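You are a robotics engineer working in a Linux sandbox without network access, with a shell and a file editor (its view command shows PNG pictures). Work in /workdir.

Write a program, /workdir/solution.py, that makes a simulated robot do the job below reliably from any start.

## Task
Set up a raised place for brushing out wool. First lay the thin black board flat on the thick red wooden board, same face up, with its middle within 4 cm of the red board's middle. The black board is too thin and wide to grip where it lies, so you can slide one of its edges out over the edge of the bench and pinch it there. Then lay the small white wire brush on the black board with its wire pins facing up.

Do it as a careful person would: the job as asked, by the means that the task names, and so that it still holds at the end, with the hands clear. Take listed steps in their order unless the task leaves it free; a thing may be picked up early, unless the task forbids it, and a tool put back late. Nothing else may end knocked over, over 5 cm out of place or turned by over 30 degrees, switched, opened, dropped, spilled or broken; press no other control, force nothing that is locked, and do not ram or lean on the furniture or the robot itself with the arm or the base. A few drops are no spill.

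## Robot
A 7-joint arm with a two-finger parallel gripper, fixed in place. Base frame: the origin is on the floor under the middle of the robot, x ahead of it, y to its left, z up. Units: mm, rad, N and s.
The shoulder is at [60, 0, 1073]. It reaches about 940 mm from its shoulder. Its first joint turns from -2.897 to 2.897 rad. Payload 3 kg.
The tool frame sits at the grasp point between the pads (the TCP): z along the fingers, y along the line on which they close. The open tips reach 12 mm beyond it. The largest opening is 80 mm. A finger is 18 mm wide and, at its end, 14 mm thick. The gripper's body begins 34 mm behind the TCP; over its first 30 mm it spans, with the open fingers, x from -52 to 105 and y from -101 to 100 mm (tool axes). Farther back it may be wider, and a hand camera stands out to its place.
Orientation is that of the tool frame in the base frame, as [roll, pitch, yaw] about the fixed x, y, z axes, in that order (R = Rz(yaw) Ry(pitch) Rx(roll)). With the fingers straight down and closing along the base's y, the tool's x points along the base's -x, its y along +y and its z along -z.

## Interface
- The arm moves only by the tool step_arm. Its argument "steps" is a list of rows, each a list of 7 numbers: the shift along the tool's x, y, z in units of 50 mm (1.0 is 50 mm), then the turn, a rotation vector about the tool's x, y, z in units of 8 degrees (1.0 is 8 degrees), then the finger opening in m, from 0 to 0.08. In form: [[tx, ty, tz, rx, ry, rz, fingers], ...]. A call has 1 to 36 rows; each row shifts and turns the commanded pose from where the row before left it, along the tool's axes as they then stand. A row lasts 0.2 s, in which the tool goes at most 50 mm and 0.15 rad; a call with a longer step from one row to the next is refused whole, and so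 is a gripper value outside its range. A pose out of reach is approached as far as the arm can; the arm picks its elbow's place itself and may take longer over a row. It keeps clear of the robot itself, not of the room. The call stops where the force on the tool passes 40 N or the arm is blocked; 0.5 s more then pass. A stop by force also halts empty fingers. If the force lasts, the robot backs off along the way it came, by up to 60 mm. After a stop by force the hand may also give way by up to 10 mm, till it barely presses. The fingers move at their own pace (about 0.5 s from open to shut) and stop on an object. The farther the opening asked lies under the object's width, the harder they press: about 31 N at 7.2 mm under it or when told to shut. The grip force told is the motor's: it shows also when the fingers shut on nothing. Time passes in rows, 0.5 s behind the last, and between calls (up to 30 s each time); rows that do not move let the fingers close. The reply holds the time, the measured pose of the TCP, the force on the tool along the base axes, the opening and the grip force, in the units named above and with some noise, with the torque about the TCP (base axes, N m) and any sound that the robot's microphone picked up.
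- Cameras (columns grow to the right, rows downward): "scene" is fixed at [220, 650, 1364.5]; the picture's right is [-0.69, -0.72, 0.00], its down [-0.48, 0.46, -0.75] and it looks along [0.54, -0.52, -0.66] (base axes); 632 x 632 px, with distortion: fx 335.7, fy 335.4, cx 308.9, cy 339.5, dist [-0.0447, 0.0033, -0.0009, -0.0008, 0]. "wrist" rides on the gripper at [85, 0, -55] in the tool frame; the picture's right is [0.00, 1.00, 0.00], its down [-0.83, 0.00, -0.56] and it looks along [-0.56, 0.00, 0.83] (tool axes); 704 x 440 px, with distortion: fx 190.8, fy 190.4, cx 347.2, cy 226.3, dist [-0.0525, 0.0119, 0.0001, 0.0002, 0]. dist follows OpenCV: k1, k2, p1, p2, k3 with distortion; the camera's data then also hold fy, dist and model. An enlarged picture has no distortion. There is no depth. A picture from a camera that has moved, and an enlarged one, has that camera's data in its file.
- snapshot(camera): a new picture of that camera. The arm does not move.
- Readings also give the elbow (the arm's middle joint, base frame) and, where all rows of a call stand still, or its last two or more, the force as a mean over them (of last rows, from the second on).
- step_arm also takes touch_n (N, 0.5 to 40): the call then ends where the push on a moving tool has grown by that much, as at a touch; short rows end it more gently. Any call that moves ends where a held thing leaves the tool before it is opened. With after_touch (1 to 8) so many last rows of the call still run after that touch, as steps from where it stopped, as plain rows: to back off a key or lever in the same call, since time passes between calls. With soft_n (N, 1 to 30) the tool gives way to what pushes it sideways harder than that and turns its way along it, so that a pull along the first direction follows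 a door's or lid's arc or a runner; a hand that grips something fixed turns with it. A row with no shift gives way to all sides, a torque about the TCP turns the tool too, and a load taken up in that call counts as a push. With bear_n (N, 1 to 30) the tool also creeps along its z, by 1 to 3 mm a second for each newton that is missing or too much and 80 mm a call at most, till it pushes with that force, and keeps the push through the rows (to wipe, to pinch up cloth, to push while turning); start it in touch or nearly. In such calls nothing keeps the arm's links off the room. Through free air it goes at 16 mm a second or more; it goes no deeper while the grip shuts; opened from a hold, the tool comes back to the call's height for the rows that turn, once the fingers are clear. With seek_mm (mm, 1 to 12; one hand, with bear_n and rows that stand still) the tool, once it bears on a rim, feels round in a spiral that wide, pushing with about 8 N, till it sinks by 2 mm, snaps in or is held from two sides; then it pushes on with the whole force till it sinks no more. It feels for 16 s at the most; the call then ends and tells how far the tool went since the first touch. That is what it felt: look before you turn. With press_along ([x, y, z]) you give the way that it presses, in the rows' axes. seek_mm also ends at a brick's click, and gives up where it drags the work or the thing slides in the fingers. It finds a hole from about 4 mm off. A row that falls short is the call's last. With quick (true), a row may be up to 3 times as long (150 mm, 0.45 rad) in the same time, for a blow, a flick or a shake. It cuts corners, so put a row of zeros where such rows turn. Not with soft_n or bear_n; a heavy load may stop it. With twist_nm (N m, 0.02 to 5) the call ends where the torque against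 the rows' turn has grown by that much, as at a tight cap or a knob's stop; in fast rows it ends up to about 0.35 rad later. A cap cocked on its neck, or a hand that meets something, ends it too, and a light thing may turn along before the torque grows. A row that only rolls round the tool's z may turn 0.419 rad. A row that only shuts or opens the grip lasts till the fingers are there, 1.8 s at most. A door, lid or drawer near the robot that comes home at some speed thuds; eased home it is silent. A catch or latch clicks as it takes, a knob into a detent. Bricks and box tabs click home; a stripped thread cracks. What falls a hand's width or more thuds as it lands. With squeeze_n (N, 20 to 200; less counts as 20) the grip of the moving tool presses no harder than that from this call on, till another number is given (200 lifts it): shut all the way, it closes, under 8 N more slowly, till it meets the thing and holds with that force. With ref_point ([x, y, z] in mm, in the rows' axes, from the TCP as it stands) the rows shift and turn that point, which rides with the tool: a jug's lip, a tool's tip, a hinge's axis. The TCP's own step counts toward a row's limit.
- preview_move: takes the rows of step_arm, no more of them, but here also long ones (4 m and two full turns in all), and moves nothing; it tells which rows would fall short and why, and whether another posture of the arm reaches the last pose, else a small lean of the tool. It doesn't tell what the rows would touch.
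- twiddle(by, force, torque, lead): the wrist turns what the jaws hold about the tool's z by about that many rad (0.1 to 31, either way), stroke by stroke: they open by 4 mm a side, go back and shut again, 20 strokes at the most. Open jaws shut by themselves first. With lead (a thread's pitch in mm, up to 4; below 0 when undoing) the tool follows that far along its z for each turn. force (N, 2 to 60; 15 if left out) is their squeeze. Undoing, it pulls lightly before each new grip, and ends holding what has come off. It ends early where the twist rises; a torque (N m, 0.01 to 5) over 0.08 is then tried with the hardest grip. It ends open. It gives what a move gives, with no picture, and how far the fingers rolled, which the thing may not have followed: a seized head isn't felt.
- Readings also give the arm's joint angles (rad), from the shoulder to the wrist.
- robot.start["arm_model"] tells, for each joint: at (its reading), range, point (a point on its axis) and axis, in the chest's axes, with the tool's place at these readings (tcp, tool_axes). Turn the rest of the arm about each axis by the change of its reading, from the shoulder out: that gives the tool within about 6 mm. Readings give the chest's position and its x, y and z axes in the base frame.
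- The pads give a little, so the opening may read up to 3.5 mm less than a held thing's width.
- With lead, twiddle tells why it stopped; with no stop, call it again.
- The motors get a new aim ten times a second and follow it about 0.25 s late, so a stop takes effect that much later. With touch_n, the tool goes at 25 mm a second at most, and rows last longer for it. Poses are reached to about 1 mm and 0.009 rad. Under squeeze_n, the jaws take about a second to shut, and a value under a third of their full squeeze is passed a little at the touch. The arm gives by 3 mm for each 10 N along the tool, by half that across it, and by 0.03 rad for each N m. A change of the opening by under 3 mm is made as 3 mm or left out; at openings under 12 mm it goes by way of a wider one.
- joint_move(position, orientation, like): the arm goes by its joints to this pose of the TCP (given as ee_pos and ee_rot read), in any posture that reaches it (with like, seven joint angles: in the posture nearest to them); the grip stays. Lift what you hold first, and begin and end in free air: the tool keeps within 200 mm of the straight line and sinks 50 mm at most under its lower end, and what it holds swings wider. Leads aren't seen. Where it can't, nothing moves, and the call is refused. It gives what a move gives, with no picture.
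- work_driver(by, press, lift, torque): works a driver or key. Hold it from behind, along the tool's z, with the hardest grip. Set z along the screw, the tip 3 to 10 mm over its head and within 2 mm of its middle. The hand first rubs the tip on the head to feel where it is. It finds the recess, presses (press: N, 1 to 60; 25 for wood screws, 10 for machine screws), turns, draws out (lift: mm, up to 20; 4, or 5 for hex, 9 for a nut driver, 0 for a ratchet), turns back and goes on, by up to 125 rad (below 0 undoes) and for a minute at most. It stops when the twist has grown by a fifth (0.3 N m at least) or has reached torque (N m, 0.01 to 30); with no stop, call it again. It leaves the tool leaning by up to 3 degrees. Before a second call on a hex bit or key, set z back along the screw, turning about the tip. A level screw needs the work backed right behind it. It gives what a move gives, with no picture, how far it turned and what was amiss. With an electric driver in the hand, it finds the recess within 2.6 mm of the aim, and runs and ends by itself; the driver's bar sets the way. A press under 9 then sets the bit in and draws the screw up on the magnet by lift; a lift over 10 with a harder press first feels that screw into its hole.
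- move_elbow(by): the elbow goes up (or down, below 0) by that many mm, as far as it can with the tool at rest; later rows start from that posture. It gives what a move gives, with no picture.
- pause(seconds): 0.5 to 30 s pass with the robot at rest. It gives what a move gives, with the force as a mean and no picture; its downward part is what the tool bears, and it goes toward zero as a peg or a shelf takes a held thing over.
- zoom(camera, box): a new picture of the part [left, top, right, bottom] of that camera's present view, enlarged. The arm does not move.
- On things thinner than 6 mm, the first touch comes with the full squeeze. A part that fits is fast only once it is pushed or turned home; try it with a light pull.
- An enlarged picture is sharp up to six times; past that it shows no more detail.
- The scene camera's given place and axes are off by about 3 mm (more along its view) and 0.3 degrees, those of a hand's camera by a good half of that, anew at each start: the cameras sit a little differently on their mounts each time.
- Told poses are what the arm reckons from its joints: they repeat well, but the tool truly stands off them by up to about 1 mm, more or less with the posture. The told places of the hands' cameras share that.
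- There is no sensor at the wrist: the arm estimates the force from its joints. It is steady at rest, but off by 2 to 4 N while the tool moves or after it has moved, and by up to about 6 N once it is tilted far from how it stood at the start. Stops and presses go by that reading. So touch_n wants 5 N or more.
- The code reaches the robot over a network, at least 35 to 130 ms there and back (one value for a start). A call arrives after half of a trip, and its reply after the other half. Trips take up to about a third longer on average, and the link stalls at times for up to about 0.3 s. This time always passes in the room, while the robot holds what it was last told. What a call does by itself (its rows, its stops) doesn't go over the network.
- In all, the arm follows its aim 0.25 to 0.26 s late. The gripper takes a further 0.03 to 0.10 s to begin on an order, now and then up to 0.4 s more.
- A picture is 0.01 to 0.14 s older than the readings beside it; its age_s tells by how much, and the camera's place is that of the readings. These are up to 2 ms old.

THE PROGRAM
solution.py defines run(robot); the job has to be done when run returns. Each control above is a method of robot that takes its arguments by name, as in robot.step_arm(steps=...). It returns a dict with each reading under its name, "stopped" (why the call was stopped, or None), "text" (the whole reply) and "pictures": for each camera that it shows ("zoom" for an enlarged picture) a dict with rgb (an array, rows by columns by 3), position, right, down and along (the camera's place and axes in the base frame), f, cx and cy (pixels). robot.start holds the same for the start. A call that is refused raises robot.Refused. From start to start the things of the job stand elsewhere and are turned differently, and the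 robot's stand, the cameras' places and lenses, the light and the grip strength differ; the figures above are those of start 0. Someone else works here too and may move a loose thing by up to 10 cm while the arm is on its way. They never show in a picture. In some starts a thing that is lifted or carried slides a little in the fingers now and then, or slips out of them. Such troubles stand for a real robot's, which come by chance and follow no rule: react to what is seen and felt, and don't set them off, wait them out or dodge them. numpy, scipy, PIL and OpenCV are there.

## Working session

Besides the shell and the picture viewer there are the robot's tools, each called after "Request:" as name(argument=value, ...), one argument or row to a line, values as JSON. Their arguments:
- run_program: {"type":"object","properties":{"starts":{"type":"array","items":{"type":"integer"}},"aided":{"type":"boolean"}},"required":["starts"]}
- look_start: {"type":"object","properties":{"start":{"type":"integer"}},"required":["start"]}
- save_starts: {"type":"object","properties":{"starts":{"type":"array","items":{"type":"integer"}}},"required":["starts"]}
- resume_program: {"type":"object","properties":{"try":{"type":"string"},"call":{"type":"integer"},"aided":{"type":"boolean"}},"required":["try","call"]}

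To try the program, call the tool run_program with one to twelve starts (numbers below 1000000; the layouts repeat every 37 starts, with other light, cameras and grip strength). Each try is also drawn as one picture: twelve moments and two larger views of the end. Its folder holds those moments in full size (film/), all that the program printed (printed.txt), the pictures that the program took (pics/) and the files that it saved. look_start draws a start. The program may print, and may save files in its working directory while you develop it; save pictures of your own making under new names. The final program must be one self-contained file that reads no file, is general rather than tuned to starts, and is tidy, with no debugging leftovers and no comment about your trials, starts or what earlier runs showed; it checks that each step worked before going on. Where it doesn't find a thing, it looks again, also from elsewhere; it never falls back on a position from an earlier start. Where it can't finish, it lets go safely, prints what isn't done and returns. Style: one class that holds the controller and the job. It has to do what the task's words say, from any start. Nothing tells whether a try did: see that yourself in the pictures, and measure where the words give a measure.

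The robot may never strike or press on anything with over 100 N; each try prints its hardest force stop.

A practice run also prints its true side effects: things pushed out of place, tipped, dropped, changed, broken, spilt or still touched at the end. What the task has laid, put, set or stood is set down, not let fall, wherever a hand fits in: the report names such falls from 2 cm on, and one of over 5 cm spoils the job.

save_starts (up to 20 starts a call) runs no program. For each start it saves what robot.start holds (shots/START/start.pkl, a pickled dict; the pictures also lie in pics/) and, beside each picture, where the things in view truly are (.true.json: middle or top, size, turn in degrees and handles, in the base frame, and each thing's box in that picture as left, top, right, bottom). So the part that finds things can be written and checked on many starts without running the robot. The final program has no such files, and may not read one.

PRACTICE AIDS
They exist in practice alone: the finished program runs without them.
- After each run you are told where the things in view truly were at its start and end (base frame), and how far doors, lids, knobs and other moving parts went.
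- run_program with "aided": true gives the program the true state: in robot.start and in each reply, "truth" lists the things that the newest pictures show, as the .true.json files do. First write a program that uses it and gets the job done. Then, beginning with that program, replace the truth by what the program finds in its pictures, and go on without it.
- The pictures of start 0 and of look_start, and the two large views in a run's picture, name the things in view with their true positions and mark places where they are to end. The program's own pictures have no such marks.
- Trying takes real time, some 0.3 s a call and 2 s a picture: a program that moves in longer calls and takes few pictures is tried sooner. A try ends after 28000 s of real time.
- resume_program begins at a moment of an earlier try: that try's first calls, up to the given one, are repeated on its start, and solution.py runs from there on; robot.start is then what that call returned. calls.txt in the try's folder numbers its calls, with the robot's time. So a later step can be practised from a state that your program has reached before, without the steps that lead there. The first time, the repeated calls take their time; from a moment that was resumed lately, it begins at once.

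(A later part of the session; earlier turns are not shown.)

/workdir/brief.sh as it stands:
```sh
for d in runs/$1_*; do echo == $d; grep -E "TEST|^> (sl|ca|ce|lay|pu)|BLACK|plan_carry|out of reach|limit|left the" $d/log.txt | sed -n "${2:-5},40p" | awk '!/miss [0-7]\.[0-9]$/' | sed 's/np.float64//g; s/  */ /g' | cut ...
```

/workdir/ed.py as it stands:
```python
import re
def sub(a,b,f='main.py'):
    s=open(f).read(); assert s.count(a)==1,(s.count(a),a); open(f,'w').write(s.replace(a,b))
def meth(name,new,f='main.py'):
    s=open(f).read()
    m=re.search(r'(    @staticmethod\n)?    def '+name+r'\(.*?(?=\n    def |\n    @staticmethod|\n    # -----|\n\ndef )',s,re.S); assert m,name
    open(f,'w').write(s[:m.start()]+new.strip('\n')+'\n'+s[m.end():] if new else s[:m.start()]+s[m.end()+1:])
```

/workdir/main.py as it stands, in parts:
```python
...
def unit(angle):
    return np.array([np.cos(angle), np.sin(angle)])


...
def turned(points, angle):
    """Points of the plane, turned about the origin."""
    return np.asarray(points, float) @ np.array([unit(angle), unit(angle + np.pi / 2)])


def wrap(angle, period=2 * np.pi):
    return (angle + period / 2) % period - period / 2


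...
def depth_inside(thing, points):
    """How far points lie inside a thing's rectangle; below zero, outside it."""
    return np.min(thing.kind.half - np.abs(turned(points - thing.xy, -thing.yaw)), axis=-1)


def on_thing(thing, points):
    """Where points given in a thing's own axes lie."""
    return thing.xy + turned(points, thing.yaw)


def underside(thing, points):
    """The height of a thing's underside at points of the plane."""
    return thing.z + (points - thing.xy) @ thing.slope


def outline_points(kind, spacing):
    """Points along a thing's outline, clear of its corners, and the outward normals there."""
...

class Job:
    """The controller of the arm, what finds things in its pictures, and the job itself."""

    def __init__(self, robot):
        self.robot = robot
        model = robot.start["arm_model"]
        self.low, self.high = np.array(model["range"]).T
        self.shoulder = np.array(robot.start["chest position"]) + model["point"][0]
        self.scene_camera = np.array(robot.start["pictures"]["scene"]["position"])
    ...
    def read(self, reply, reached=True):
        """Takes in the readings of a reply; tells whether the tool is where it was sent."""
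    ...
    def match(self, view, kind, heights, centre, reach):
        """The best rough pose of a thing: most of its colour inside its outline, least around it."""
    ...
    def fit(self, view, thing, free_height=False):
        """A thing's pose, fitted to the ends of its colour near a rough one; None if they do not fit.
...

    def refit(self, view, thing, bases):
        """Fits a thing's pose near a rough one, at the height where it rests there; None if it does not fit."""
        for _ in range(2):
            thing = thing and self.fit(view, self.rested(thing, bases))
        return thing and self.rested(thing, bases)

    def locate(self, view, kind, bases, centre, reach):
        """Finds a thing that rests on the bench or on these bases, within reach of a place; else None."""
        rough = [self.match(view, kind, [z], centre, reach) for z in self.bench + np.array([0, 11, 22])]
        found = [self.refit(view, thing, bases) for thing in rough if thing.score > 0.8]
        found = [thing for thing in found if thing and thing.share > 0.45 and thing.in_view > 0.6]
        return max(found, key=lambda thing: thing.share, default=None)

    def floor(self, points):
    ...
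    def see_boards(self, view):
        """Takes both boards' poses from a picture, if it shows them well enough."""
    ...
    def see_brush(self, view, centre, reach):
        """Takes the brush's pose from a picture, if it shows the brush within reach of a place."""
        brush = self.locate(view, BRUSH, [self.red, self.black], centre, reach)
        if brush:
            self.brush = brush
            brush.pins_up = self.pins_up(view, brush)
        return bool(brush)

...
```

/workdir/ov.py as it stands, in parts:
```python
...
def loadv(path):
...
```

```bash
cd /workdir && sh brief.sh 020 3 | head -70
```

```text
== runs/020_start1
TEST red moved by -95 0
 BLACK black [298. 432.8 800.2] yaw 135.1 sh 0.80 iv 1.00 su 85 fr 2.7 ERR [-3.2 0. 0.2] 0.1 tilt 0 miss 411.5
 < plan_carry {'merit': 35.83, 'margin': 42.21, 'side': 1.0, 'pick': array([561.2, -48.5, 803.7]), 'put': array([288.4, 232.5, 821
> carry
 BLACK black [-68.9 458.6 818.2] yaw 125.2 sh 0.76 iv 1.00 su 85 fr 2.3 ERR [ 8.9 -1. 0.2] 0.2 tilt 0 miss 70.5
> centre
 BLACK black [-85.4 518.4 818.2] yaw 135.0 sh 0.82 iv 1.00 su 95 fr 2.6 ERR [ 3. -1.3 0.2] -0.0 tilt 0 miss 22.0
> centre
> lay_brush
== runs/020_start14
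TEST red moved by 0 95
 BLACK black [250.4 527.3 800.3] yaw 135.3 sh 0.92 iv 1.00 su 150 fr 1.9 ERR [ 0.1 -1.6 0.3] 0.3 tilt 0 miss 365.1
 < plan_carry {'merit': -20.83, 'margin': -13.99, 'side': 1.0, 'pick': array([594.9, 52.1, 803.8]), 'put': array([339.5, 319.9, 82
> carry
 BLACK black [-60. 592.1 816.5] yaw 106.8 sh 0.84 iv 1.00 su 109 fr 2.7 LEANS ERR [ 3.6 -0.5 0.5] -0.2 tilt 9 miss 116.7
 < plan_carry None
> push_uphill
 BLACK black [-62.8 592.2 816.5] yaw 106.4 sh 0.81 iv 1.00 su 142 fr 2.7 LEANS ERR [ 0.8 -0.3 0.5] -0.6 tilt 9 miss 116.3
 < plan_carry None
> push_uphill
 BLACK black [-62.7 592.5 816.5] yaw 106.5 sh 0.82 iv 1.00 su 148 fr 2.7 LEANS ERR [ 1. -0.1 0.5] -0.5 tilt 9 miss 116.3
 < plan_carry None
> push_uphill
 BLACK black [-62.8 592.4 816.5] yaw 106.5 sh 0.82 iv 1.00 su 148 fr 2.7 LEANS ERR [ 0.8 -0.2 0.5] -0.5 tilt 9 miss 116.2
 < plan_carry None
> push_uphill
 BLACK black [-62.8 592.4 816.5] yaw 106.5 sh 0.85 iv 1.00 su 160 fr 2.7 LEANS ERR [ 0.9 -0.2 0.5] -0.5 tilt 9 miss 116.2
 < plan_carry None
> push_uphill
 BLACK black [-62.7 592.6 816.5] yaw 106.5 sh 0.80 iv 1.00 su 137 fr 2.7 LEANS ERR [ 1. -0. 0.5] -0.5 tilt 9 miss 116.5
 < plan_carry None
> push_uphill
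 BLACK black [-62.7 592.6 816.5] yaw 106.5 sh 0.81 iv 1.00 su 141 fr 2.7 LEANS ERR [0.9 0. 0.5] -0.5 tilt 9 miss 116.3
 < plan_carry None
> push_uphill
 BLACK black [-62.8 592.7 816.5] yaw 106.5 sh 0.83 iv 1.00 su 150 fr 2.7 LEANS ERR [0.8 0.2 0.5] -0.5 tilt 9 miss 116.6
 < plan_carry None
> push_uphill
 BLACK black [-62.7 592.5 816.5] yaw 106.5 sh 0.83 iv 1.00 su 149 fr 2.7 LEANS ERR [ 1. -0.1 0.5] -0.5 tilt 9 miss 116.2
 < plan_carry None
> push_uphill
 BLACK black [-62.8 592.4 816.5] yaw 106.5 sh 0.82 iv 1.00 su 143 fr 2.7 LEANS ERR [ 0.8 -0.1 0.5] -0.5 tilt 9 miss 116.5
 < plan_carry None
> push_uphill
 BLACK black [-62.8 592.6 816.5] yaw 106.5 sh 0.81 iv 1.00 su 139 fr 2.7 LEANS ERR [0.8 0.1 0.5] -0.5 tilt 9 miss 116.5
 < plan_carry None
> push_uphill
 BLACK black [-62.5 592.5 816.5] yaw 106.5 sh 0.81 iv 1.00 su 143 fr 2.7 LEANS ERR [ 1.2 -0.1 0.5] -0.5 tilt 9 miss 116.3
== runs/020_start2
TEST red moved by -95 0
 BLACK black [348.9 426.4 800.3] yaw 135.4 sh 0.95 iv 1.00 su 151 fr 1.7 ERR [-0.5 -3.5 0.3] 0.4 tilt 0 miss 421.7
 < plan_carry {'merit': 39.35, 'margin': 42.75, 'side': 1.0, 'pick': array([593.4, -88.8, 803.8]), 'put': array([298.3, 219. , 821
> carry
 BLACK black [134.6 642.3 812.2] yaw 129.9 sh 0.64 iv 0.89 su 133 fr 0.3 LEANS ERR [ 1.7 -4. -10.8] -0.1 tilt 4 miss 241.9
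 < plan_carry None
> push_uphill
 BLACK black [ 6.3 645.1 815. ] yaw 130.1 sh 0.68 iv 0.89 su 51 fr 0.3 LEANS ERR [-0.1 0.9 -7. ] 0.1 tilt 2 miss 149.5
 < plan_carry None
> push_uphill
 BLACK black [ 8.1 644.9 815. ] yaw 130.2 sh 0.58 iv 0.92 su 50 fr 0.3 LEANS ERR [ 1.7 0.7 -7. ] 0.2 tilt 2 miss 150.8
 < plan_carry None
> push_uphill
 BLACK black [ 7.9 645. 815. ] yaw 130.2 sh 0.59 iv 0.92 su 54 fr 0.3 LEANS ERR [ 1.5 0.8 -7. ] 0.2 tilt 2 miss 150.9
 < plan_carry None
> push_uphill
 BLACK black [ 8.2 644.9 815. ] yaw 130.2 sh 0.59 iv 0.92 su 52 fr 0.3 LEANS ERR [ 1.8 0.8 -7. ] 0.2 tilt 2 miss 150.8
 < plan_carry None
> push_uphill
 BLACK black [ 7.6 645. 815. ] yaw 130.2 sh 0.59 iv 0.92 su 52 fr 0.3 LEANS ERR [ 1.3 0.8 -7. ] 0.2 tilt 2 miss 150.7
```

```bash
cd /workdir && awk '/> carry/{c++} c==1' runs/020_start2/log.txt | grep -v "< fit" | head -22 | cut -c1-250; echo; awk '/> push_uphill/{c++} c==1' runs/020_start14/log.txt | head -12 | cut -c1-250; echo;  awk '/> push_uphill/{c++} c==2' runs/020_start2/log.txt | head -8 | cut -c1-250; grep -E "^> |BLACK|limit" runs/020_start9/log.txt | cut -c1-130 | uniq | head -50
```

```text
> carry
   22 joint t36.5 [521.9 317.8 980.6] F[0.2, -4.2, -0.3] gap 79.9/0.1 q[-0.9  0.7  0.3  1.7  1.   1.9 -0.8]  
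   23 step_ t38.0 [521.6 318.2 804. ] F[-2.0, -1.4, -1.2] gap 40.0/0.0 q[-0.8  1.1  0.2  1.5  0.9  1.8 -1. ]  
   24 step_ t39.8 [482.2 356.9 804.1] F[-0.2, -4.2, 0.9] gap 40.0/0.1 q[-0.8  1.   0.3  1.6  0.9  1.7 -1. ]  
   25 step_ t41.2 [481.9 357.  803.7] F[-1.2, -2.8, 1.7] gap 5.9/22.6 q[-0.8  1.   0.3  1.6  0.9  1.7 -1. ]  HELD [349.3 429.9 803. ] y-45.0 tilt0 [800.0, 807.0]
   26 step_ t42.8 [481.8 357.5 839. ] F[-1.1, -2.6, -1.8] gap 10.3/0.3 q[-0.8  0.9  0.3  1.7  0.9  1.7 -1. ]  
   27 step_ t44.2 [482.  357.4 838.9] F[-0.6, -2.3, -3.2] gap 36.2/0.4 q[-0.8  0.9  0.3  1.7  0.9  1.7 -1. ]  
   28 step_ t45.6 [552.4 345.4 839.8] F[0.8, -3.6, -1.4] gap 36.2/0.4 q[-0.8  1.1  0.3  1.4  0.9  1.8 -0.9]  
   29 step_ t46.4 [551.8 319.4 839.2] F[1.6, -3.9, -1.8] gap 36.2/0.8 q[-0.8  1.1  0.3  1.4  0.9  1.8 -0.9]  
   30 step_ t47.9 [521.1 318.7 980.3] F[-1.1, -1.9, -0.3] gap 36.2/0.1 q[-0.9  0.7  0.3  1.7  1.   1.9 -0.8]  
   31 joint t51.1 [ 141.8  531.3 1009. ] F[-1.6, 1.0, 1.0] gap 36.0/0.5 q[ 0.6  0.1  0.1  2.  -0.1  1.3 -0.2]  
   32 snapshot {'camera': 'wrist'}
   view 6 look_at_boards
  < see_boards False
   33 step_ t52.8 [ 235.   623.2 1009.6] F[-3.7, 0.2, 0.1] gap 79.9/0.0 q[ 0.5  0.5 -0.   1.6 -0.1  1.5 -0.3]  
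   34 snapshot {'camera': 'wrist'}
   view 7 look_at_boards
  < see_boards True
    RED red [-72.1 516.7 800.3] yaw 137.1 sh 1.00 iv 0.96 su 153 fr 0.6 ERR [ 0.7 -4.4  0.3] 0.1 tilt 0
    BLACK black [134.6 642.3 812.2] yaw 129.9 sh 0.64 iv 0.89 su 133 fr 0.3 LEANS ERR [  1.7  -4.  -10.8] -0.1 tilt 4 miss 241.9
  < plan_carry None
> push_uphill

> push_uphill
   34 step_ t62.6 [-110.9  497.7  882. ] F[2.2, -0.6, 0.0] gap 79.9/0.0 q[ 1.   0.1  0.1  2.5 -0.   0.5  0.8]  
   35 snapshot {'camera': 'wrist'}
   view 7 shove
  < fit black [-59.9 580.7 816.5] yaw 105.2 sh 0.68 iv 0.68 su 32 fr 0.7 LEANS ERR [  3.8 -11.9   0.5] -1.8 tilt 9
   36 step_ t63.7 [-110.6  498.2  890.1] F[0.8, -0.8, -2.4] gap 79.9/0.0 q[ 1.   0.1  0.1  2.5 -0.   0.6  0.8]  
   37 step_ t65.7 [ -63.8  711.6 1009.6] F[-1.0, -0.5, -3.3] gap 79.9/0.1 q[0.9 0.7 0.1 1.1 0.  1.7 0.2]  
   38 snapshot {'camera': 'wrist'}
   view 8 look_at_boards
  < fit red [-68.9 708.3 800.3] yaw 135.4 sh 1.00 iv 0.91 su 109 fr 1.0 ERR [ 1.8 -3.   0.3] 0.4 tilt 0
  < fit black [-62.9 592.3 816.5] yaw 106.4 sh 0.81 iv 1.00 su 139 fr 2.7 LEANS ERR [ 0.8 -0.3  0.5] -0.6 tilt 9
  < fit black [-62.8 592.2 816.5] yaw 106.4 sh 0.81 iv 1.00 su 142 fr 2.7 LEANS ERR [ 0.8 -0.3  0.5] -0.6 tilt 9

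> push_uphill
   46 step_ t75.6 [ 15.8 751.1 882.5] F[-2.6, -0.7, -1.7] gap 79.9/0.0 q[ 0.9  0.7 -0.1  1.5  0.1  0.9  0.1]  
   47 snapshot {'camera': 'wrist'}
   view 10 shove
  < fit black [ 23.1 651.2 815. ] yaw 129.9 sh 0.39 iv 0.51 su 8 fr 1.2 LEANS ERR [16.8  7.  -7. ] -0.1 tilt 2
   48 step_ t76.5 [ 15.8 750.9 890. ] F[-3.7, 0.3, -0.1] gap 79.9/0.1 q[ 0.9  0.7 -0.1  1.5  0.1  0.9  0.1]  
   49 step_ t78.2 [ -33.2  643.  1010.1] F[-2.9, -0.1, 1.8] gap 79.9/0.1 q[ 0.9  0.4 -0.   1.6  0.   1.5  0.1]  
   50 snapshot {'camera': 'wrist'}
> survey
    BLACK black [396.1 538.6 801.8] yaw 134.8 sh 1.00 iv 1.00 su 174 fr 1.9 ERR [-4.1 -1.7  1.8] -0.2 tilt 0 miss 317.7
> slide_out
    BLACK black [397.  478.7 799.7] yaw 135.1 sh 1.00 iv 1.00 su 174 fr 1.3 ERR [-2.5 -1.4 -0.3] 0.1 tilt 0 miss 367.4
> carry
    BLACK black [ 94.4 513.3 812.4] yaw 122.0 sh 0.78 iv 1.00 su 129 fr 1.7 LEANS ERR [0.3 0.6 1.4] 0.0 tilt 8 miss 149.8
> push_uphill
    BLACK black [ 98.6 606.3 817.7] yaw 122.2 sh 1.00 iv 0.99 su 172 fr 0.8 ERR [-0.4 -1.8 -0.3] 0.2 tilt 0 miss 58.1
> centre
    BLACK black [ 91.6 663.4 817.7] yaw 131.8 sh 0.97 iv 0.97 su 167 fr 0.7 ERR [-1.7 -1.2 -0.3] -0.2 tilt 0 miss 12.4
> centre
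    BLACK black [ 78.  663.3 817.7] yaw 133.8 sh 0.94 iv 1.00 su 164 fr 0.9 ERR [-1.2 -1.4 -0.3] -0.2 tilt 0 miss 2.2
> look_for_brush
> lay_brush
> reach_brush
   72 step_ t121.5 [255.5 752.8 836.2] F[0.1, -0.3, 0.6] gap 44.1/0.0 q[ 0.2  0.9  0.4  1.3 -0.3  1.  -3.2] stopped in row 1: the 
    BLACK black [ 81.9 665.6 817.7] yaw 133.4 sh 0.94 iv 1.00 su 163 fr 0.8 ERR [-1.5 -1.9 -0.3] -0.6 tilt 0 miss 4.8
> look_for_brush
> lay_brush
> reach_brush
    BLACK black [ 82.  665.6 817.7] yaw 133.4 sh 0.94 iv 1.00 su 163 fr 0.8 ERR [-1.4 -1.9 -0.3] -0.6 tilt 0 miss 4.7
> look_for_brush
> lay_brush
> reach_brush
    BLACK black [ 82.  665.8 817.7] yaw 133.4 sh 0.94 iv 1.00 su 163 fr 0.8 ERR [-1.4 -1.7 -0.3] -0.6 tilt 0 miss 4.7
> look_for_brush
> lay_brush
> reach_brush
    BLACK black [ 82.  665.9 817.7] yaw 133.4 sh 0.94 iv 1.00 su 163 fr 0.8 ERR [-1.4 -1.6 -0.3] -0.6 tilt 0 miss 4.7
> look_for_brush
> lay_brush
> reach_brush
    BLACK black [ 82.  665.7 817.7] yaw 133.4 sh 0.94 iv 1.00 su 163 fr 0.7 ERR [-1.4 -1.8 -0.3] -0.6 tilt 0 miss 4.7
> look_for_brush
> lay_brush
> reach_brush
    BLACK black [ 77.7 665.7 817.7] yaw 134.4 sh 0.93 iv 1.00 su 160 fr 0.8 ERR [-1.5 -1.8 -0.3] -0.6 tilt 0 miss 4.0
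> look_for_brush
> lay_brush
> reach_brush
    BLACK black [ 76.9 664.9 817.7] yaw 134.7 sh 0.95 iv 1.00 su 164 fr 0.8 ERR [-1.6 -1.9 -0.3] -0.3 tilt 0 miss 3.9
> look_for_brush
```

```bash
cd /workdir && ls runs/020_start2/film; cat > solution.py <<'E'
import numpy as np
def show(tag, o):
    t=[x for x in o['truth'] if x['name'].startswith('black')]
    print(tag,o['time_s'],o['ee_pos'],o['finger_gap'],o['finger_force'],o['force'],o['torque'],o['stopped'],t and (t[0]['centre'],t[0]['yaw'],t[0]['tilt'],t[0]['foot_top_z']), [l for l in o['text'].split('\n') if 'sound' in l or 'hear' in l or 'thud' in l])
def run(robot):
    show('start',robot.start)
    for k in range(3):
        show('wait',robot.step_arm(steps=[[0,0,0,0,0,0,0]]))
    import cv2
    cv2.imwrite('a.png',robot.snapshot(camera='scene')['pictures']['scene']['rgb'][...,::-1])
E
```

```text
00_0s.png
01_19s.png
02_30s.png
03_48s.png
04_70s.png
05_81s.png
06_100s.png
07_112s.png
08_133s.png
09_158s.png
10_176s.png
11_197s.png
```

Request:
resume_program(
  try="020_start2",
  call=26,
  aided=true,
)

```text
start 2: the program ran to its end; ended at 45 s after 4 calls; force stops 0; side effects: red board was pushed out of place; black board is still touched; picture: runs/021_start2/film.png
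truly, at the start (base frame, mm): black sorting board middle [594.0, 99.0, 803.0], turned -45.0 degrees; red wooden board middle [389.0, 347.0, 809.0], turned 45.0 degrees; wire slicker brush middle [703.0, 329.0, 812.0], turned 45.0 degrees; cross-tip screwdriver middle [444.0, 530.0, 813.0], turned -41.0 degrees; wool scale tare button middle [282.0, 705.0, 819.0], slid to -0.0 (shut 0.0, open 2.0); thin gap gauge middle [483.0, 582.0, 807.0], turned -48.0 degrees; tool drawer middle [347.0, 474.0, 695.0], slid to 0.0 (shut 0.0, open 300.0); wool scale middle [297.0, 806.0, 809.0], turned -41.0 degrees; hand brush middle [527.0, 711.0, 839.0], turned -39.0 degrees
truly, at the end (base frame, mm): black sorting board middle [553.0, 57.0, 837.0], turned -45.0 degrees; red wooden board middle [322.0, 413.0, 809.0], turned 45.0 degrees; wire slicker brush middle [703.0, 329.0, 812.0], turned 45.0 degrees; card drawer middle [700.0, 121.0, 695.0], slid to 0.0 (shut 0.0, open 300.0)
truly, parts that move: wool scale tare button slides from 0 (shut) to 2 (open) mm: -0 at the start, -0 to -0 on the way, -0 at the end; tool drawer slides from 0 (shut) to 300 (open) mm: 0 at the start, 0 to 0 on the way, 0 at the end; card drawer slides from 0 (shut) to 300 (open) mm: 0 at the start, 0 to 0 on the way, 0 at the end; small drum turns from 0 (shut) to 360 (open) degrees: 0 at the start, 0 to 0 on the way, 0 at the end
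start 42.8 [593.6, -87.9, 839.2] 10.3 0.7 [-1.1, -2.6, -1.8] [0.16, -0.17, -0.15] None ([552.0, 57.0, 822.0], -45.0, 7, [800.0, 844.0]) []
wait 43.6 [593.7, -88.9, 839.2] 5.9 23.2 [-1.3, -2.5, -5.2] [0.25, -0.22, -0.18] None ([553.0, 57.0, 838.0], -45.0, 1, [833.0, 843.0]) []
wait 44.4 [593.8, -88.9, 839.2] 5.9 23.0 [-1.5, -2.6, -5.1] [0.24, -0.21, -0.2] None ([553.0, 57.0, 837.0], -45.0, 1, [832.0, 843.0]) []
wait 45.2 [593.7, -88.9, 839.2] 5.9 22.6 [-1.7, -2.5, -5.0] [0.23, -0.23, -0.22] None ([553.0, 57.0, 837.0], -45.0, 1, [832.0, 843.0]) []
```

```bash
cd /workdir && python3 - <<'E'
import glob,re
for f in sorted(glob.glob('runs/0[012][0-9]_*/log.txt')):
    if int(f[5:8])<9: continue
    ev=[]
    for l in open(f):
        m=re.search(r'^\s+(\d+) step_ t([\d.]+) \[(.*?)\] F.*gap ([\d.]+)/([\d.]+).*?(HELD \[.*?\] y(\S+) tilt(\d+) \[(\S+), (\S+)\])?\s*$',l)
        if not m: continue
        n,t,p,g,fo,h,y,tilt,lo,hi=m.groups()
        if 'left the tool' in l: ev.append(f"out@{n} row{re.search('row (\d+)',l)[1]}")
        elif h and float(g)>20 and int(tilt)>=5: ev.append(f"tilt{tilt}@{n} lo{lo[:-2]} g{g}")
        elif h and float(g)<10 and int(tilt)>=2: ev.append(f"Btilt{tilt}@{n}")
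    if ev: print(f[5:-8],ev)
E
```

```text
009_start0 ['out@31 row1', 'out@43 row1']
009_start4 ['out@17 row1', 'out@66 row1']
010_start0 ['out@48 row7', 'out@62 row6', 'tilt18@74 lo795 g60.6', 'out@75 row4', 'tilt17@87 lo788 g60.9', 'tilt17@88 lo827 g60.9', 'tilt17@89 lo827 g60.9', 'tilt13@90 lo816 g60.9', 'tilt13@91 lo820 g60.9', 'tilt11@92 lo817 g60.9']
010_start4 ['out@53 row4']
011_start49 ['out@47 row4', 'out@63 row4', 'out@78 row4']
011_start50 ['tilt8@50 lo823 g29.7']
012_start61 ['out@48 row8', 'tilt13@60 lo791 g31.2', 'tilt12@61 lo833 g31.2', 'tilt12@62 lo832 g31.2', 'tilt12@63 lo816 g31.1', 'tilt12@64 lo820 g31.1', 'tilt11@65 lo816 g31.1']
012_start62 ['tilt5@50 lo834 g29.3']
013_start72 ['out@47 row4', 'out@63 row8', 'tilt14@75 lo790 g31.7', 'tilt14@76 lo833 g31.7', 'tilt13@77 lo832 g31.7', 'tilt8@78 lo818 g30.8', 'tilt8@79 lo822 g30.8', 'tilt7@80 lo820 g30.4']
015_start2 ['Btilt3@19', 'out@65 row1']
015_start9 ['out@64 row11', 'tilt15@76 lo789 g61.2', 'tilt15@77 lo831 g61.2', 'tilt15@78 lo832 g61.2']
016_start2 ['Btilt2@23', 'Btilt2@24', 'tilt11@65 lo827 g30.1']
016_start9 ['tilt5@65 lo833 g29.6']
017_start1 ['Btilt4@24', 'Btilt4@25', 'Btilt4@26', 'Btilt4@27', 'Btilt3@33']
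017_start2 ['Btilt2@24', 'Btilt2@25']
017_start22 ['out@58 row4', 'out@73 row4']
017_start6 ['Btilt6@26', 'Btilt6@27', 'Btilt6@28', 'Btilt6@29']
017_start9 ['Btilt6@24', 'Btilt6@25', 'Btilt6@26', 'Btilt6@27', 'Btilt5@33']
020_start9 ['tilt7@206 lo832 g29.6']<stdin>:9: SyntaxWarning: invalid escape sequence '\d'
```

```bash
cd /workdir && awk '/> lay_brush/{c++} c>=1 && c<=2' runs/020_start9/log.txt | grep -v "< fit [rb]" | cut -c1-215 | head -50; grep -E "choose_grip|lower_to|BRUSH" runs/020_start9/log.txt | sed 's/np.float64//g' | cut -c1-150 | tail -32
```

```text
> lay_brush
> reach_brush
  < choose_grip {'spot': [-54.5, np.float64(-31.0)], 'heading': 1.57, 'lean': 0.0, 'width': 60.5, 'opening': 80.0, 'merit': -15.0}
   62 joint t111.5 [248.3 742.  969.7] F[-0.5, 0.7, -1.1] gap 79.8/0.0 q[ 0.2  0.7  0.4  1.4 -0.3  1.1 -3.3]  
   63 step_ t112.6 [248.2 742.2 910.5] F[-0.2, 0.1, -0.9] gap 79.8/0.1 q[ 0.2  0.8  0.4  1.4 -0.3  1.  -3.3]  
   64 snapshot {'camera': 'wrist'}
   view 13 reach_brush
  < fit white [312.2 783.3 812.7] yaw 313.5 sh 0.65 iv 1.00 su 50 fr 1.2 LEANS ERR [-1.7  2.6 13.2] 0.5 tilt 0
  < fit white [312.5 783.4 811.9] yaw 313.3 sh 0.70 iv 1.00 su 53 fr 1.2 LEANS ERR [-1.5  2.8 12.4] 0.3 tilt 0
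   65 step_ t113.6 [248.1 741.8 910. ] F[-0.3, 0.5, -0.2] gap 79.8/0.1 q[ 0.2  0.8  0.4  1.4 -0.3  1.  -3.3]  
   66 snapshot {'camera': 'wrist'}
   view 14 reach_brush
  < fit white [312.6 783.5 812. ] yaw 313.3 sh 0.69 iv 1.00 su 53 fr 1.2 LEANS ERR [-1.4  2.8 12.5] 0.3 tilt 0
  < fit white [311.  781.9 799.7] yaw 313.2 sh 1.00 iv 1.00 su 85 fr -0.9 ERR [-3.   1.3  0.2] 0.2 tilt 0
  < fit white [299.1 787.  813.5] yaw 312.5 sh 0.49 iv 1.00 su 12 fr 1.2 LEANS ERR [-14.9   6.3  14. ] -0.5 tilt 0
  < fit white [302.7 787.1 813.4] yaw 311.7 sh 0.50 iv 1.00 su 7 fr 1.2 LEANS ERR [-11.2   6.4  13.9] -1.3 tilt 0
  < fit white [299.9 786.7 812.7] yaw 312.5 sh 0.50 iv 1.00 su 13 fr 1.2 LEANS ERR [-14.    6.1  13.2] -0.5 tilt 0
  < fit white [303.6 787.1 813.4] yaw 311.7 sh 0.50 iv 1.00 su 8 fr 1.2 LEANS ERR [-10.4   6.4  13.9] -1.3 tilt 0
  < see_brush True
    BRUSH white [311.  781.9 812. ] yaw 313.2 sh 1.00 iv 1.00 su 85 fr -0.9 LEANS ERR [-3.   1.3 12.5] 0.2 tilt 0 True
  < choose_grip {'spot': [-54.5, np.float64(-31.0)], 'heading': 1.57, 'lean': 0.0, 'width': 60.5, 'opening': 80.0, 'merit': -15.0}
   67 step_ t114.8 [255.6 751.9 908.7] F[-0.9, 0.7, -0.6] gap 79.8/0.1 q[ 0.2  0.8  0.4  1.3 -0.3  1.1 -3.3]  
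   68 snapshot {'camera': 'wrist'}
   view 15 reach_brush
  < fit white [314.4 784.7 812. ] yaw 312.7 sh 0.62 iv 1.00 su 42 fr 1.2 LEANS ERR [ 0.4  4.  12.5] -0.3 tilt 0
  < fit white [310.9 782.1 799.7] yaw 313.2 sh 1.00 iv 1.00 su 85 fr -0.9 ERR [-3.1  1.5  0.2] 0.2 tilt 0
   69 step_ t116.3 [256.  752.6 867.1] F[-0.3, 0.6, -0.2] gap 79.8/0.1 q[ 0.2  0.9  0.4  1.3 -0.3  1.  -3.2]  
   70 snapshot {'camera': 'wrist'}
   view 16 reach_brush
  < fit white [316.7 784.9 812. ] yaw 312.8 sh 0.51 iv 1.00 su 38 fr 1.2 LEANS ERR [ 2.7  4.2 12.5] -0.2 tilt 0
  < fit white [310.8 782.  799.7] yaw 312.9 sh 0.92 iv 1.00 su 83 fr -0.6 ERR [-3.1  1.3  0.2] -0.1 tilt 0
  < reach_brush {'spot': [-54.5, np.float64(-31.0)], 'heading': 1.57, 'lean': 0.0, 'width': 60.5, 'opening': 80.0, 'merit': -15.0}
   71 step_ t120.6 [256.  752.6 836.3] F[-0.7, 0.2, 2.3] gap 79.8/0.1 q[ 0.2  0.9  0.4  1.3 -0.3  1.  -3.2]  
  < lower_to True
   72 step_ t121.5 [255.5 752.8 836.2] F[0.1, -0.3, 0.6] gap 44.1/0.0 q[ 0.2  0.9  0.4  1.3 -0.3  1.  -3.2] stopped in row 1: the force on the tool passed its limit at  
   73 step_ t122.9 [255.5 752.9 836.2] F[0.2, 0.1, -0.4] gap 80.2/0.1 q[ 0.2  0.9  0.4  1.3 -0.3  1.  -3.2]  
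   74 step_ t124.1 [255.  753.1 875.9] F[0.6, -0.1, -0.4] gap 80.2/0.0 q[ 0.2  0.9  0.4  1.3 -0.3  1.  -3.2]  
   75 step_ t125.5 [254.8 753.3 970.1] F[0.3, 0.0, -1.2] gap 80.2/0.0 q[ 0.2  0.8  0.4  1.3 -0.3  1.2 -3.3]  
   76 joint t130.6 [  79.2  723.1 1009. ] F[-0.3, -0.4, -1.7] gap 80.2/0.1 q[ 0.8  0.8 -0.1  1.1  0.   1.7 -0.1]  
   77 snapshot {'camera': 'wrist'}
   view 17 look_at_boards
  < see_boards True
    RED red [ 79.1 661.7 799.7] yaw 135.1 sh 1.00 iv 1.00 su 14 fr 0.1 ERR [-0.8 -2.2 -0.3] 0.1 tilt 0
    BLACK black [ 81.9 665.6 817.7] yaw 133.4 sh 0.94 iv 1.00 su 163 fr 0.8 ERR [-1.5 -1.9 -0.3] -0.6 tilt 0 miss 4.8
> look_for_brush
  < fit white [313.6 772.5 812.1] yaw 317.3 sh 0.63 iv 0.85 su 19 fr -0.4 LEANS ERR [-0.4 -9.6 12.6] 4.3 tilt 0
  < fit white [313.6 772.4 812.2] yaw 317.4 sh 0.64 iv 0.85 su 20 fr -0.4 LEANS ERR [-0.4 -9.6 12.7] 4.4 tilt 0
  < fit white [301.4 774.1 813.5] yaw 314.6 sh 0.76 iv 0.81 su 44 fr -0.5 LEANS ERR [-12.6  -8.   14. ] 1.6 tilt 0
  < fit white [301.7 774.2 813.2] yaw 314.6 sh 0.76 iv 0.81 su 44 fr -0.5 LEANS ERR [-12.3  -7.9  13.7] 1.6 tilt 0
  < fit None
  < choose_grip {'spot': [-54.5, (-31.0)], 'heading': 1.57, 'lean': 0.0, 'width': 60.5, 'opening': 80.0, 'merit': -15.0}
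    BRUSH white [311.7 784.3 812.4] yaw 313.2 sh 0.67 iv 1.00 su 49 fr 1.2 LEANS ERR [-2.3  2.2 12.9] 0.2 tilt 0 True
  < choose_grip {'spot': [-54.5, (-31.0)], 'heading': 1.57, 'lean': 0.0, 'width': 60.5, 'opening': 80.0, 'merit': -15.0}
    BRUSH white [310.6 783.1 812.4] yaw 313.1 sh 0.92 iv 1.00 su 79 fr -0.8 LEANS ERR [-3.4  1.  12.9] 0.1 tilt 0 True
  < choose_grip {'spot': [-54.5, (-31.0)], 'heading': 1.57, 'lean': 0.0, 'width': 60.5, 'opening': 80.0, 'merit': -15.0}
    BRUSH white [312.1 789.  799.7] yaw 307.7 sh 0.63 iv 1.00 su 37 fr 1.2 ERR [-1.8  7.   0.2] -5.3 tilt 0 True
  < choose_grip {'spot': [(-4.0), 0], 'heading': 3.14, 'lean': 0.0, 'width': 30.0, 'opening': 54.0, 'merit': 0.97}
  < lower_to True
    BRUSH white [301.9 774.3 813.1] yaw 314.5 sh 0.78 iv 0.81 su 45 fr -0.5 LEANS ERR [-12.1  -7.7  13.6] 1.5 tilt 0 True
  < choose_grip {'spot': [-54.5, (-31.0)], 'heading': 1.57, 'lean': 0.0, 'width': 60.5, 'opening': 80.0, 'merit': -15.0}
    BRUSH white [311.9 784.6 812.3] yaw 313.0 sh 0.68 iv 1.00 su 49 fr 1.2 LEANS ERR [-2.1  2.5 12.8] 0.0 tilt 0 True
  < choose_grip {'spot': [-54.5, (-31.0)], 'heading': 1.57, 'lean': 0.0, 'width': 60.5, 'opening': 80.0, 'merit': -15.0}
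    BRUSH white [311.3 789.6 799.7] yaw 307.8 sh 0.61 iv 1.00 su 32 fr 1.2 ERR [-2.6  7.5  0.2] -5.2 tilt 0 True
  < choose_grip {'spot': [(-4.0), 0], 'heading': 3.14, 'lean': 0.0, 'width': 30.0, 'opening': 54.0, 'merit': 0.39}
  < lower_to True
    BRUSH white [302.  774.3 813.1] yaw 314.5 sh 0.76 iv 0.81 su 45 fr -0.4 LEANS ERR [-12.   -7.8  13.6] 1.5 tilt 0 True
  < choose_grip {'spot': [-54.5, (-31.0)], 'heading': 1.57, 'lean': 0.0, 'width': 60.5, 'opening': 80.0, 'merit': -15.0}
    BRUSH white [311.9 784.6 812.3] yaw 313.1 sh 0.68 iv 1.00 su 49 fr 1.2 LEANS ERR [-2.   2.6 12.8] 0.1 tilt 0 True
  < choose_grip {'spot': [-54.5, (-31.0)], 'heading': 1.57, 'lean': 0.0, 'width': 60.5, 'opening': 80.0, 'merit': -15.0}
    BRUSH white [311.5 789.3 799.7] yaw 307.9 sh 0.61 iv 1.00 su 32 fr 1.2 ERR [-2.5  7.2  0.2] -5.1 tilt 0 True
  < choose_grip {'spot': [(-4.0), 0], 'heading': 3.14, 'lean': 0.0, 'width': 30.0, 'opening': 54.0, 'merit': 1.01}
  < lower_to True
    BRUSH white [302.1 774.2 813.1] yaw 314.6 sh 0.78 iv 0.82 su 47 fr -0.5 LEANS ERR [-11.8  -7.9  13.6] 1.6 tilt 0 True
  < choose_grip {'spot': [-54.5, (-31.0)], 'heading': 1.57, 'lean': 0.0, 'width': 60.5, 'opening': 80.0, 'merit': -15.0}
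    BRUSH white [310.  782.8 812.5] yaw 313.1 sh 0.97 iv 1.00 su 81 fr -1.0 LEANS ERR [-3.9  0.8 13. ] 0.1 tilt 0 True
  < choose_grip {'spot': [-54.5, (-31.0)], 'heading': 1.57, 'lean': 0.0, 'width': 60.5, 'opening': 80.0, 'merit': -15.0}
  < lower_to True
    BRUSH white [317.7 779.1 799.7] yaw 312.3 sh 0.80 iv 0.84 su 48 fr -0.6 ERR [ 2.4 -2.9  0.2] -0.7 tilt 0 True
  < choose_grip {'spot': [(-4.0), 0], 'heading': 3.14, 'lean': 0.0, 'width': 30.0, 'opening': 54.0, 'merit': 2.4}
  < lower_to True
  < lower_to True
    BRUSH white [ 75.5 665.1 823.7] yaw 314.7 sh 1.00 iv 1.00 su 85 fr -0.7 ERR [-0.2 -1.7 -0.8] -0.3 tilt 0 True
```

```bash
cd /workdir && cp main.py main_v6.py && cat > ev2.py <<'E'
import glob, sys, numpy as np, cv2, pickle
import main as M
from ov import loadv
from multiprocessing import Pool
cv2.setNumThreads(1)
def one(f):
    j,v,d=loadv(f); t=d['truth']; why=d['why']; out=[]
    def rec(tag,th,t):
        if not th: out.append((tag,f,None)); return
        h=12.5 if th.kind is M.BRUSH else 3
        out.append((tag,f,np.linalg.norm(th.xy-t['centre'][:2]),th.z+h-t['centre'][2],np.degrees(M.wrap(th.yaw-np.radians(t['yaw']),np.pi/2)),th.share,th.leans,t['tilt']))
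    if why=='look_at_boards':
        ok=j.see_boards(v); rec('black',ok and j.black,t['black'])
        if ok and j.black.base and j.see_brush(v,v.position[:2],450): rec('brush-b',j.brush,t['wire'])
    elif why=='look_for_brush':
        rec('brush',j.see_brush(v,v.position[:2],450) and j.brush,t['wire'])
    elif why=='reach_brush' and np.linalg.norm(j.brush.xy-t['wire']['centre'][:2])<20:
        rec('hover',j.refit(v,j.brush,[j.red,j.black]),t['wire'])
    return out
if __name__=='__main__':
    files=[f for a in sys.argv[1:] for f in sorted(glob.glob('runs/'+a+'/view*.pkl'))]
    with Pool() as p: res=sum(p.map(one,files,4),[])
    for r in res:
        if r[2] is None: print(r[0],r[1][5:],'NONE')
        elif r[2]>7 or abs(r[3])>5 or abs(r[4])>3 or r[6]!=(r[7]>2): print(r[0],r[1][5:],'e%.0f z%.0f yaw%.1f sh%.2f leans %s tilt %s'%r[2:])
    print(len(res))
E
cat ov.py | head -20; time python3 ev2.py 010_start0 012_start61 013_start72 015_start9 '017_*' 020_start9
```

```text
import pickle, numpy as np, cv2, sys, types
import main as M
def loadv(path):
    d=pickle.load(open(path,'rb')); j=M.Job.__new__(M.Job); vars(j).update(d['state'])
    for k in ('red','black','brush'):
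        th=getattr(j,k)
        if th:
            th.kind={'red':M.RED,'black':M.BLACK,'white':M.BRUSH}[th.kind.colour]
            if getattr(th,'base',None): th.base={'red':M.RED,'black':M.BLACK}[th.base.colour]
    pic=dict(d['pic']); pic['rgb']=cv2.imdecode(pic['rgb'],1)
    return j,j.prepare(pic,d['camera']),d
if __name__=='__main__':
    from mont import mont
    ims=[]
    for f in sys.argv[2:]:
        j,v,d=loadv(f); ims.append(v.rgb[:,:,::-1].copy()); ims.append(cv2.cvtColor(((v.maps[sys.argv[1]]+1)*127).astype('u1'),cv2.COLOR_GRAY2BGR)); print(f,d['why'])
    cv2.imwrite('/tmp/m.png',mont(ims,2,704))
brush-b 010_start0/view18.pkl e5 z4 yaw-3.1 sh0.81 leans True tilt 17
brush-b 012_start61/view12.pkl e8 z4 yaw-2.5 sh0.64 leans True tilt 12
brush-b 013_start72/view16.pkl e8 z4 yaw-3.5 sh0.73 leans True tilt 13
black 017_start1/view07.pkl e8 z0 yaw-0.2 sh0.71 leans False tilt 0
black 017_start6/view07.pkl e9 z0 yaw-0.9 sh0.60 leans False tilt 6
brush-b 020_start9/view10.pkl e10 z14 yaw4.4 sh0.63 leans True tilt 0
brush-b 020_start9/view12.pkl e14 z13 yaw1.6 sh0.75 leans True tilt 0
hover 020_start9/view14.pkl e3 z13 yaw0.2 sh1.00 leans True tilt 0
hover 020_start9/view15.pkl e3 z13 yaw0.2 sh1.00 leans True tilt 0
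hover 020_start9/view16.pkl e3 z13 yaw-0.1 sh0.92 leans True tilt 0
brush-b 020_start9/view17.pkl e15 z14 yaw1.6 sh0.76 leans True tilt 0
hover 020_start9/view18.pkl e3 z13 yaw0.2 sh0.66 leans True tilt 0
hover 020_start9/view19.pkl e3 z13 yaw0.1 sh0.66 leans True tilt 0
hover 020_start9/view20.pkl e6 z0 yaw-4.1 sh0.67 leans False tilt 0
hover 020_start9/view21.pkl e11 z0 yaw-1.9 sh0.49 leans False tilt 0
hover 020_start9/view23.pkl e6 z0 yaw-4.0 sh0.68 leans False tilt 0
hover 020_start9/view24.pkl e11 z0 yaw-1.8 sh0.49 leans False tilt 0
hover 020_start9/view27.pkl e11 z0 yaw-1.7 sh0.48 leans False tilt 0
brush-b 020_start9/view29.pkl e15 z14 yaw1.7 sh0.77 leans True tilt 0
hover 020_start9/view30.pkl e3 z13 yaw0.1 sh0.66 leans True tilt 0
hover 020_start9/view31.pkl e3 z13 yaw0.2 sh0.67 leans True tilt 0
hover 020_start9/view32.pkl e6 z0 yaw-4.1 sh0.68 leans False tilt 0
hover 020_start9/view33.pkl e11 z0 yaw-1.8 sh0.49 leans False tilt 0
hover 020_start9/view35.pkl e6 z0 yaw-4.0 sh0.69 leans False tilt 0
hover 020_start9/view36.pkl e11 z0 yaw-1.8 sh0.49 leans False tilt 0
hover 020_start9/view38.pkl e4 z13 yaw0.8 sh0.52 leans True tilt 0
hover 020_start9/view39.pkl e5 z13 yaw0.2 sh0.55 leans True tilt 0
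brush-b 020_start9/view40.pkl e14 z14 yaw1.5 sh0.78 leans True tilt 0
hover 020_start9/view41.pkl e4 z13 yaw-0.5 sh0.67 leans True tilt 0
hover 020_start9/view42.pkl e3 z13 yaw0.0 sh0.68 leans True tilt 0
hover 020_start9/view43.pkl e6 z0 yaw-4.1 sh0.67 leans False tilt 0
hover 020_start9/view44.pkl e11 z0 yaw-1.7 sh0.49 leans False tilt 0
hover 020_start9/view46.pkl e5 z13 yaw1.9 sh0.53 leans True tilt 0
hover 020_start9/view47.pkl e5 z13 yaw0.5 sh0.56 leans True tilt 0
brush-b 020_start9/view48.pkl e14 z14 yaw1.5 sh0.76 leans True tilt 0
hover 020_start9/view49.pkl e3 z13 yaw0.2 sh0.65 leans True tilt 0
hover 020_start9/view50.pkl e3 z13 yaw0.1 sh0.67 leans True tilt 0
hover 020_start9/view51.pkl e6 z0 yaw-4.1 sh0.68 leans False tilt 0
hover 020_start9/view52.pkl e11 z0 yaw-1.8 sh0.49 leans False tilt 0
hover 020_start9/view54.pkl e4 z13 yaw-0.0 sh0.55 leans True tilt 0
hover 020_start9/view55.pkl e5 z13 yaw0.0 sh0.55 leans True tilt 0
brush-b 020_start9/view56.pkl e14 z14 yaw1.6 sh0.78 leans True tilt 0
hover 020_start9/view57.pkl e3 z13 yaw0.1 sh0.67 leans True tilt 0
hover 020_start9/view58.pkl e3 z13 yaw0.0 sh0.68 leans True tilt 0
hover 020_start9/view59.pkl e3 z13 yaw-0.4 sh0.63 leans True tilt 0
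hover 020_start9/view60.pkl e4 z13 yaw-0.2 sh0.88 leans True tilt 0
191
real	0m14.888s
user	0m27.312s
sys	0m1.506s
```

```bash
cd /workdir && python3 - <<'E'
from ed import *
meth('rested','''
    def rests(self, thing, bases):
        """The ways in which a thing may rest at its place: on the bench, flat on a base or leaning on its edge.

        Where it barely overlaps a base, it may lean on it or lie on the bench against it.
        """
        outline = on_thing(thing, outline_points(thing.kind, 10)[0])
        weight = on_thing(thing, thing.kind.weight)
        overlaps = [depth_inside(base, outline).max() for base in bases]
        on_bench, raised = dict(z=self.bench, slope=np.zeros(2), base=None, leans=False), []
        for base, overlap in zip(bases, overlaps):
            top = base.z + base.kind.thick
            local = turned(weight - base.xy, -base.yaw)
            axis = np.argmax(np.abs(local) - base.kind.half)
            outward = np.sign(local[axis]) * unit(base.yaw + axis * np.pi / 2)
            brink = base.xy + base.kind.half[axis] * outward
            if depth_inside(base, weight) > 0:
                raised.append(dict(z=top, slope=np.zeros(2), base=base.kind, leans=False))
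            elif overlap > 0:
                slope = outward * (self.bench - top) / np.max((outline - brink) @ outward)
                raised.append(dict(z=top + (thing.xy - brink) @ slope, slope=slope, base=None, leans=True))
        raised.sort(key=lambda rest: rest["z"] + (weight - thing.xy) @ rest["slope"])
        return [Record(**{**vars(thing), **rest}) for rest in [on_bench] * int(max(overlaps) < 30) + raised[-1:]]
''')
meth('refit','''
    def refit(self, view, thing, bases):
        """Fits a thing's pose near a rough one, resting in the way that fits best; None if none fits."""
        for _ in range(2):
            thing = thing and best_fit(self.fit(view, rest) for rest in self.rests(thing, bases))
        return thing
''')
meth('locate','''
    def locate(self, view, kind, bases, centre, reach):
        """Finds a thing that rests on the bench or on these bases, within reach of a place; else None."""
        rough = [self.match(view, kind, [z], centre, reach) for z in self.bench + np.array([0, 11, 22])]
        found = [self.refit(view, thing, bases) for thing in rough if thing.score > 0.8]
        return best_fit(thing for thing in found if thing and thing.share > 0.45 and thing.in_view > 0.6)
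''')
sub('''class Job:''','''def best_fit(things):
    """Of fitted poses, the one with which most of the outline agrees; None if there is none."""
    return max(filter(None, things), key=lambda thing: thing.share, default=None)


class Job:''')
s=open('ev2.py').read()
s=s.replace("""        rec('hover',j.refit(v,j.brush,[j.red,j.black]),t['wire'])
""","""        pos,ax=j.position,j.axes
        if pos[2]-M.underside(j.brush,pos[:2])>60: rec('hover-hi',j.locate(v,M.BRUSH,[j.red,j.black],j.brush.xy,150),t['wire'])
        else: rec('hover-lo',j.refit(v,j.brush,[j.red,j.black]),t['wire'])
""")
open('ev2.py','w').write(s)
E
time python3 ev2.py '01[0-7]_*' 020_start9 | grep -v "hover-lo 020_start9"
```

```text
brush-b 010_start0/view18.pkl e5 z4 yaw-3.1 sh0.81 leans True tilt 17
black 012_start55/view05.pkl e8 z0 yaw0.1 sh0.80 leans False tilt 0
brush-b 012_start61/view12.pkl e3 z-7 yaw-2.3 sh0.69 leans False tilt 12
black 013_start71/view05.pkl e8 z0 yaw0.2 sh0.76 leans False tilt 0
black 013_start71/view08.pkl e2 z-18 yaw-0.1 sh0.82 leans False tilt 0
black 013_start71/view12.pkl e1 z-18 yaw-0.2 sh0.82 leans False tilt 0
brush-b 013_start72/view16.pkl e8 z4 yaw-3.5 sh0.73 leans True tilt 13
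hover-hi 014_start73/view10.pkl e19 z0 yaw-2.3 sh1.00 leans False tilt 0
black 015_start1/view07.pkl e8 z0 yaw-0.0 sh0.73 leans False tilt 0
black 015_start1/view09.pkl e4 z-18 yaw0.2 sh0.82 leans False tilt 0
black 016_start1/view09.pkl e5 z-18 yaw0.4 sh0.82 leans False tilt 0
black 017_start1/view07.pkl e8 z0 yaw-0.2 sh0.71 leans False tilt 0
black 017_start1/view09.pkl e4 z-18 yaw-0.0 sh0.82 leans False tilt 0
black 017_start1/view13.pkl e5 z-18 yaw-0.1 sh0.82 leans False tilt 0
black 017_start6/view07.pkl e9 z0 yaw-0.9 sh0.60 leans False tilt 6
708
real	1m23.201s
user	2m37.006s
sys	0m7.360s
```

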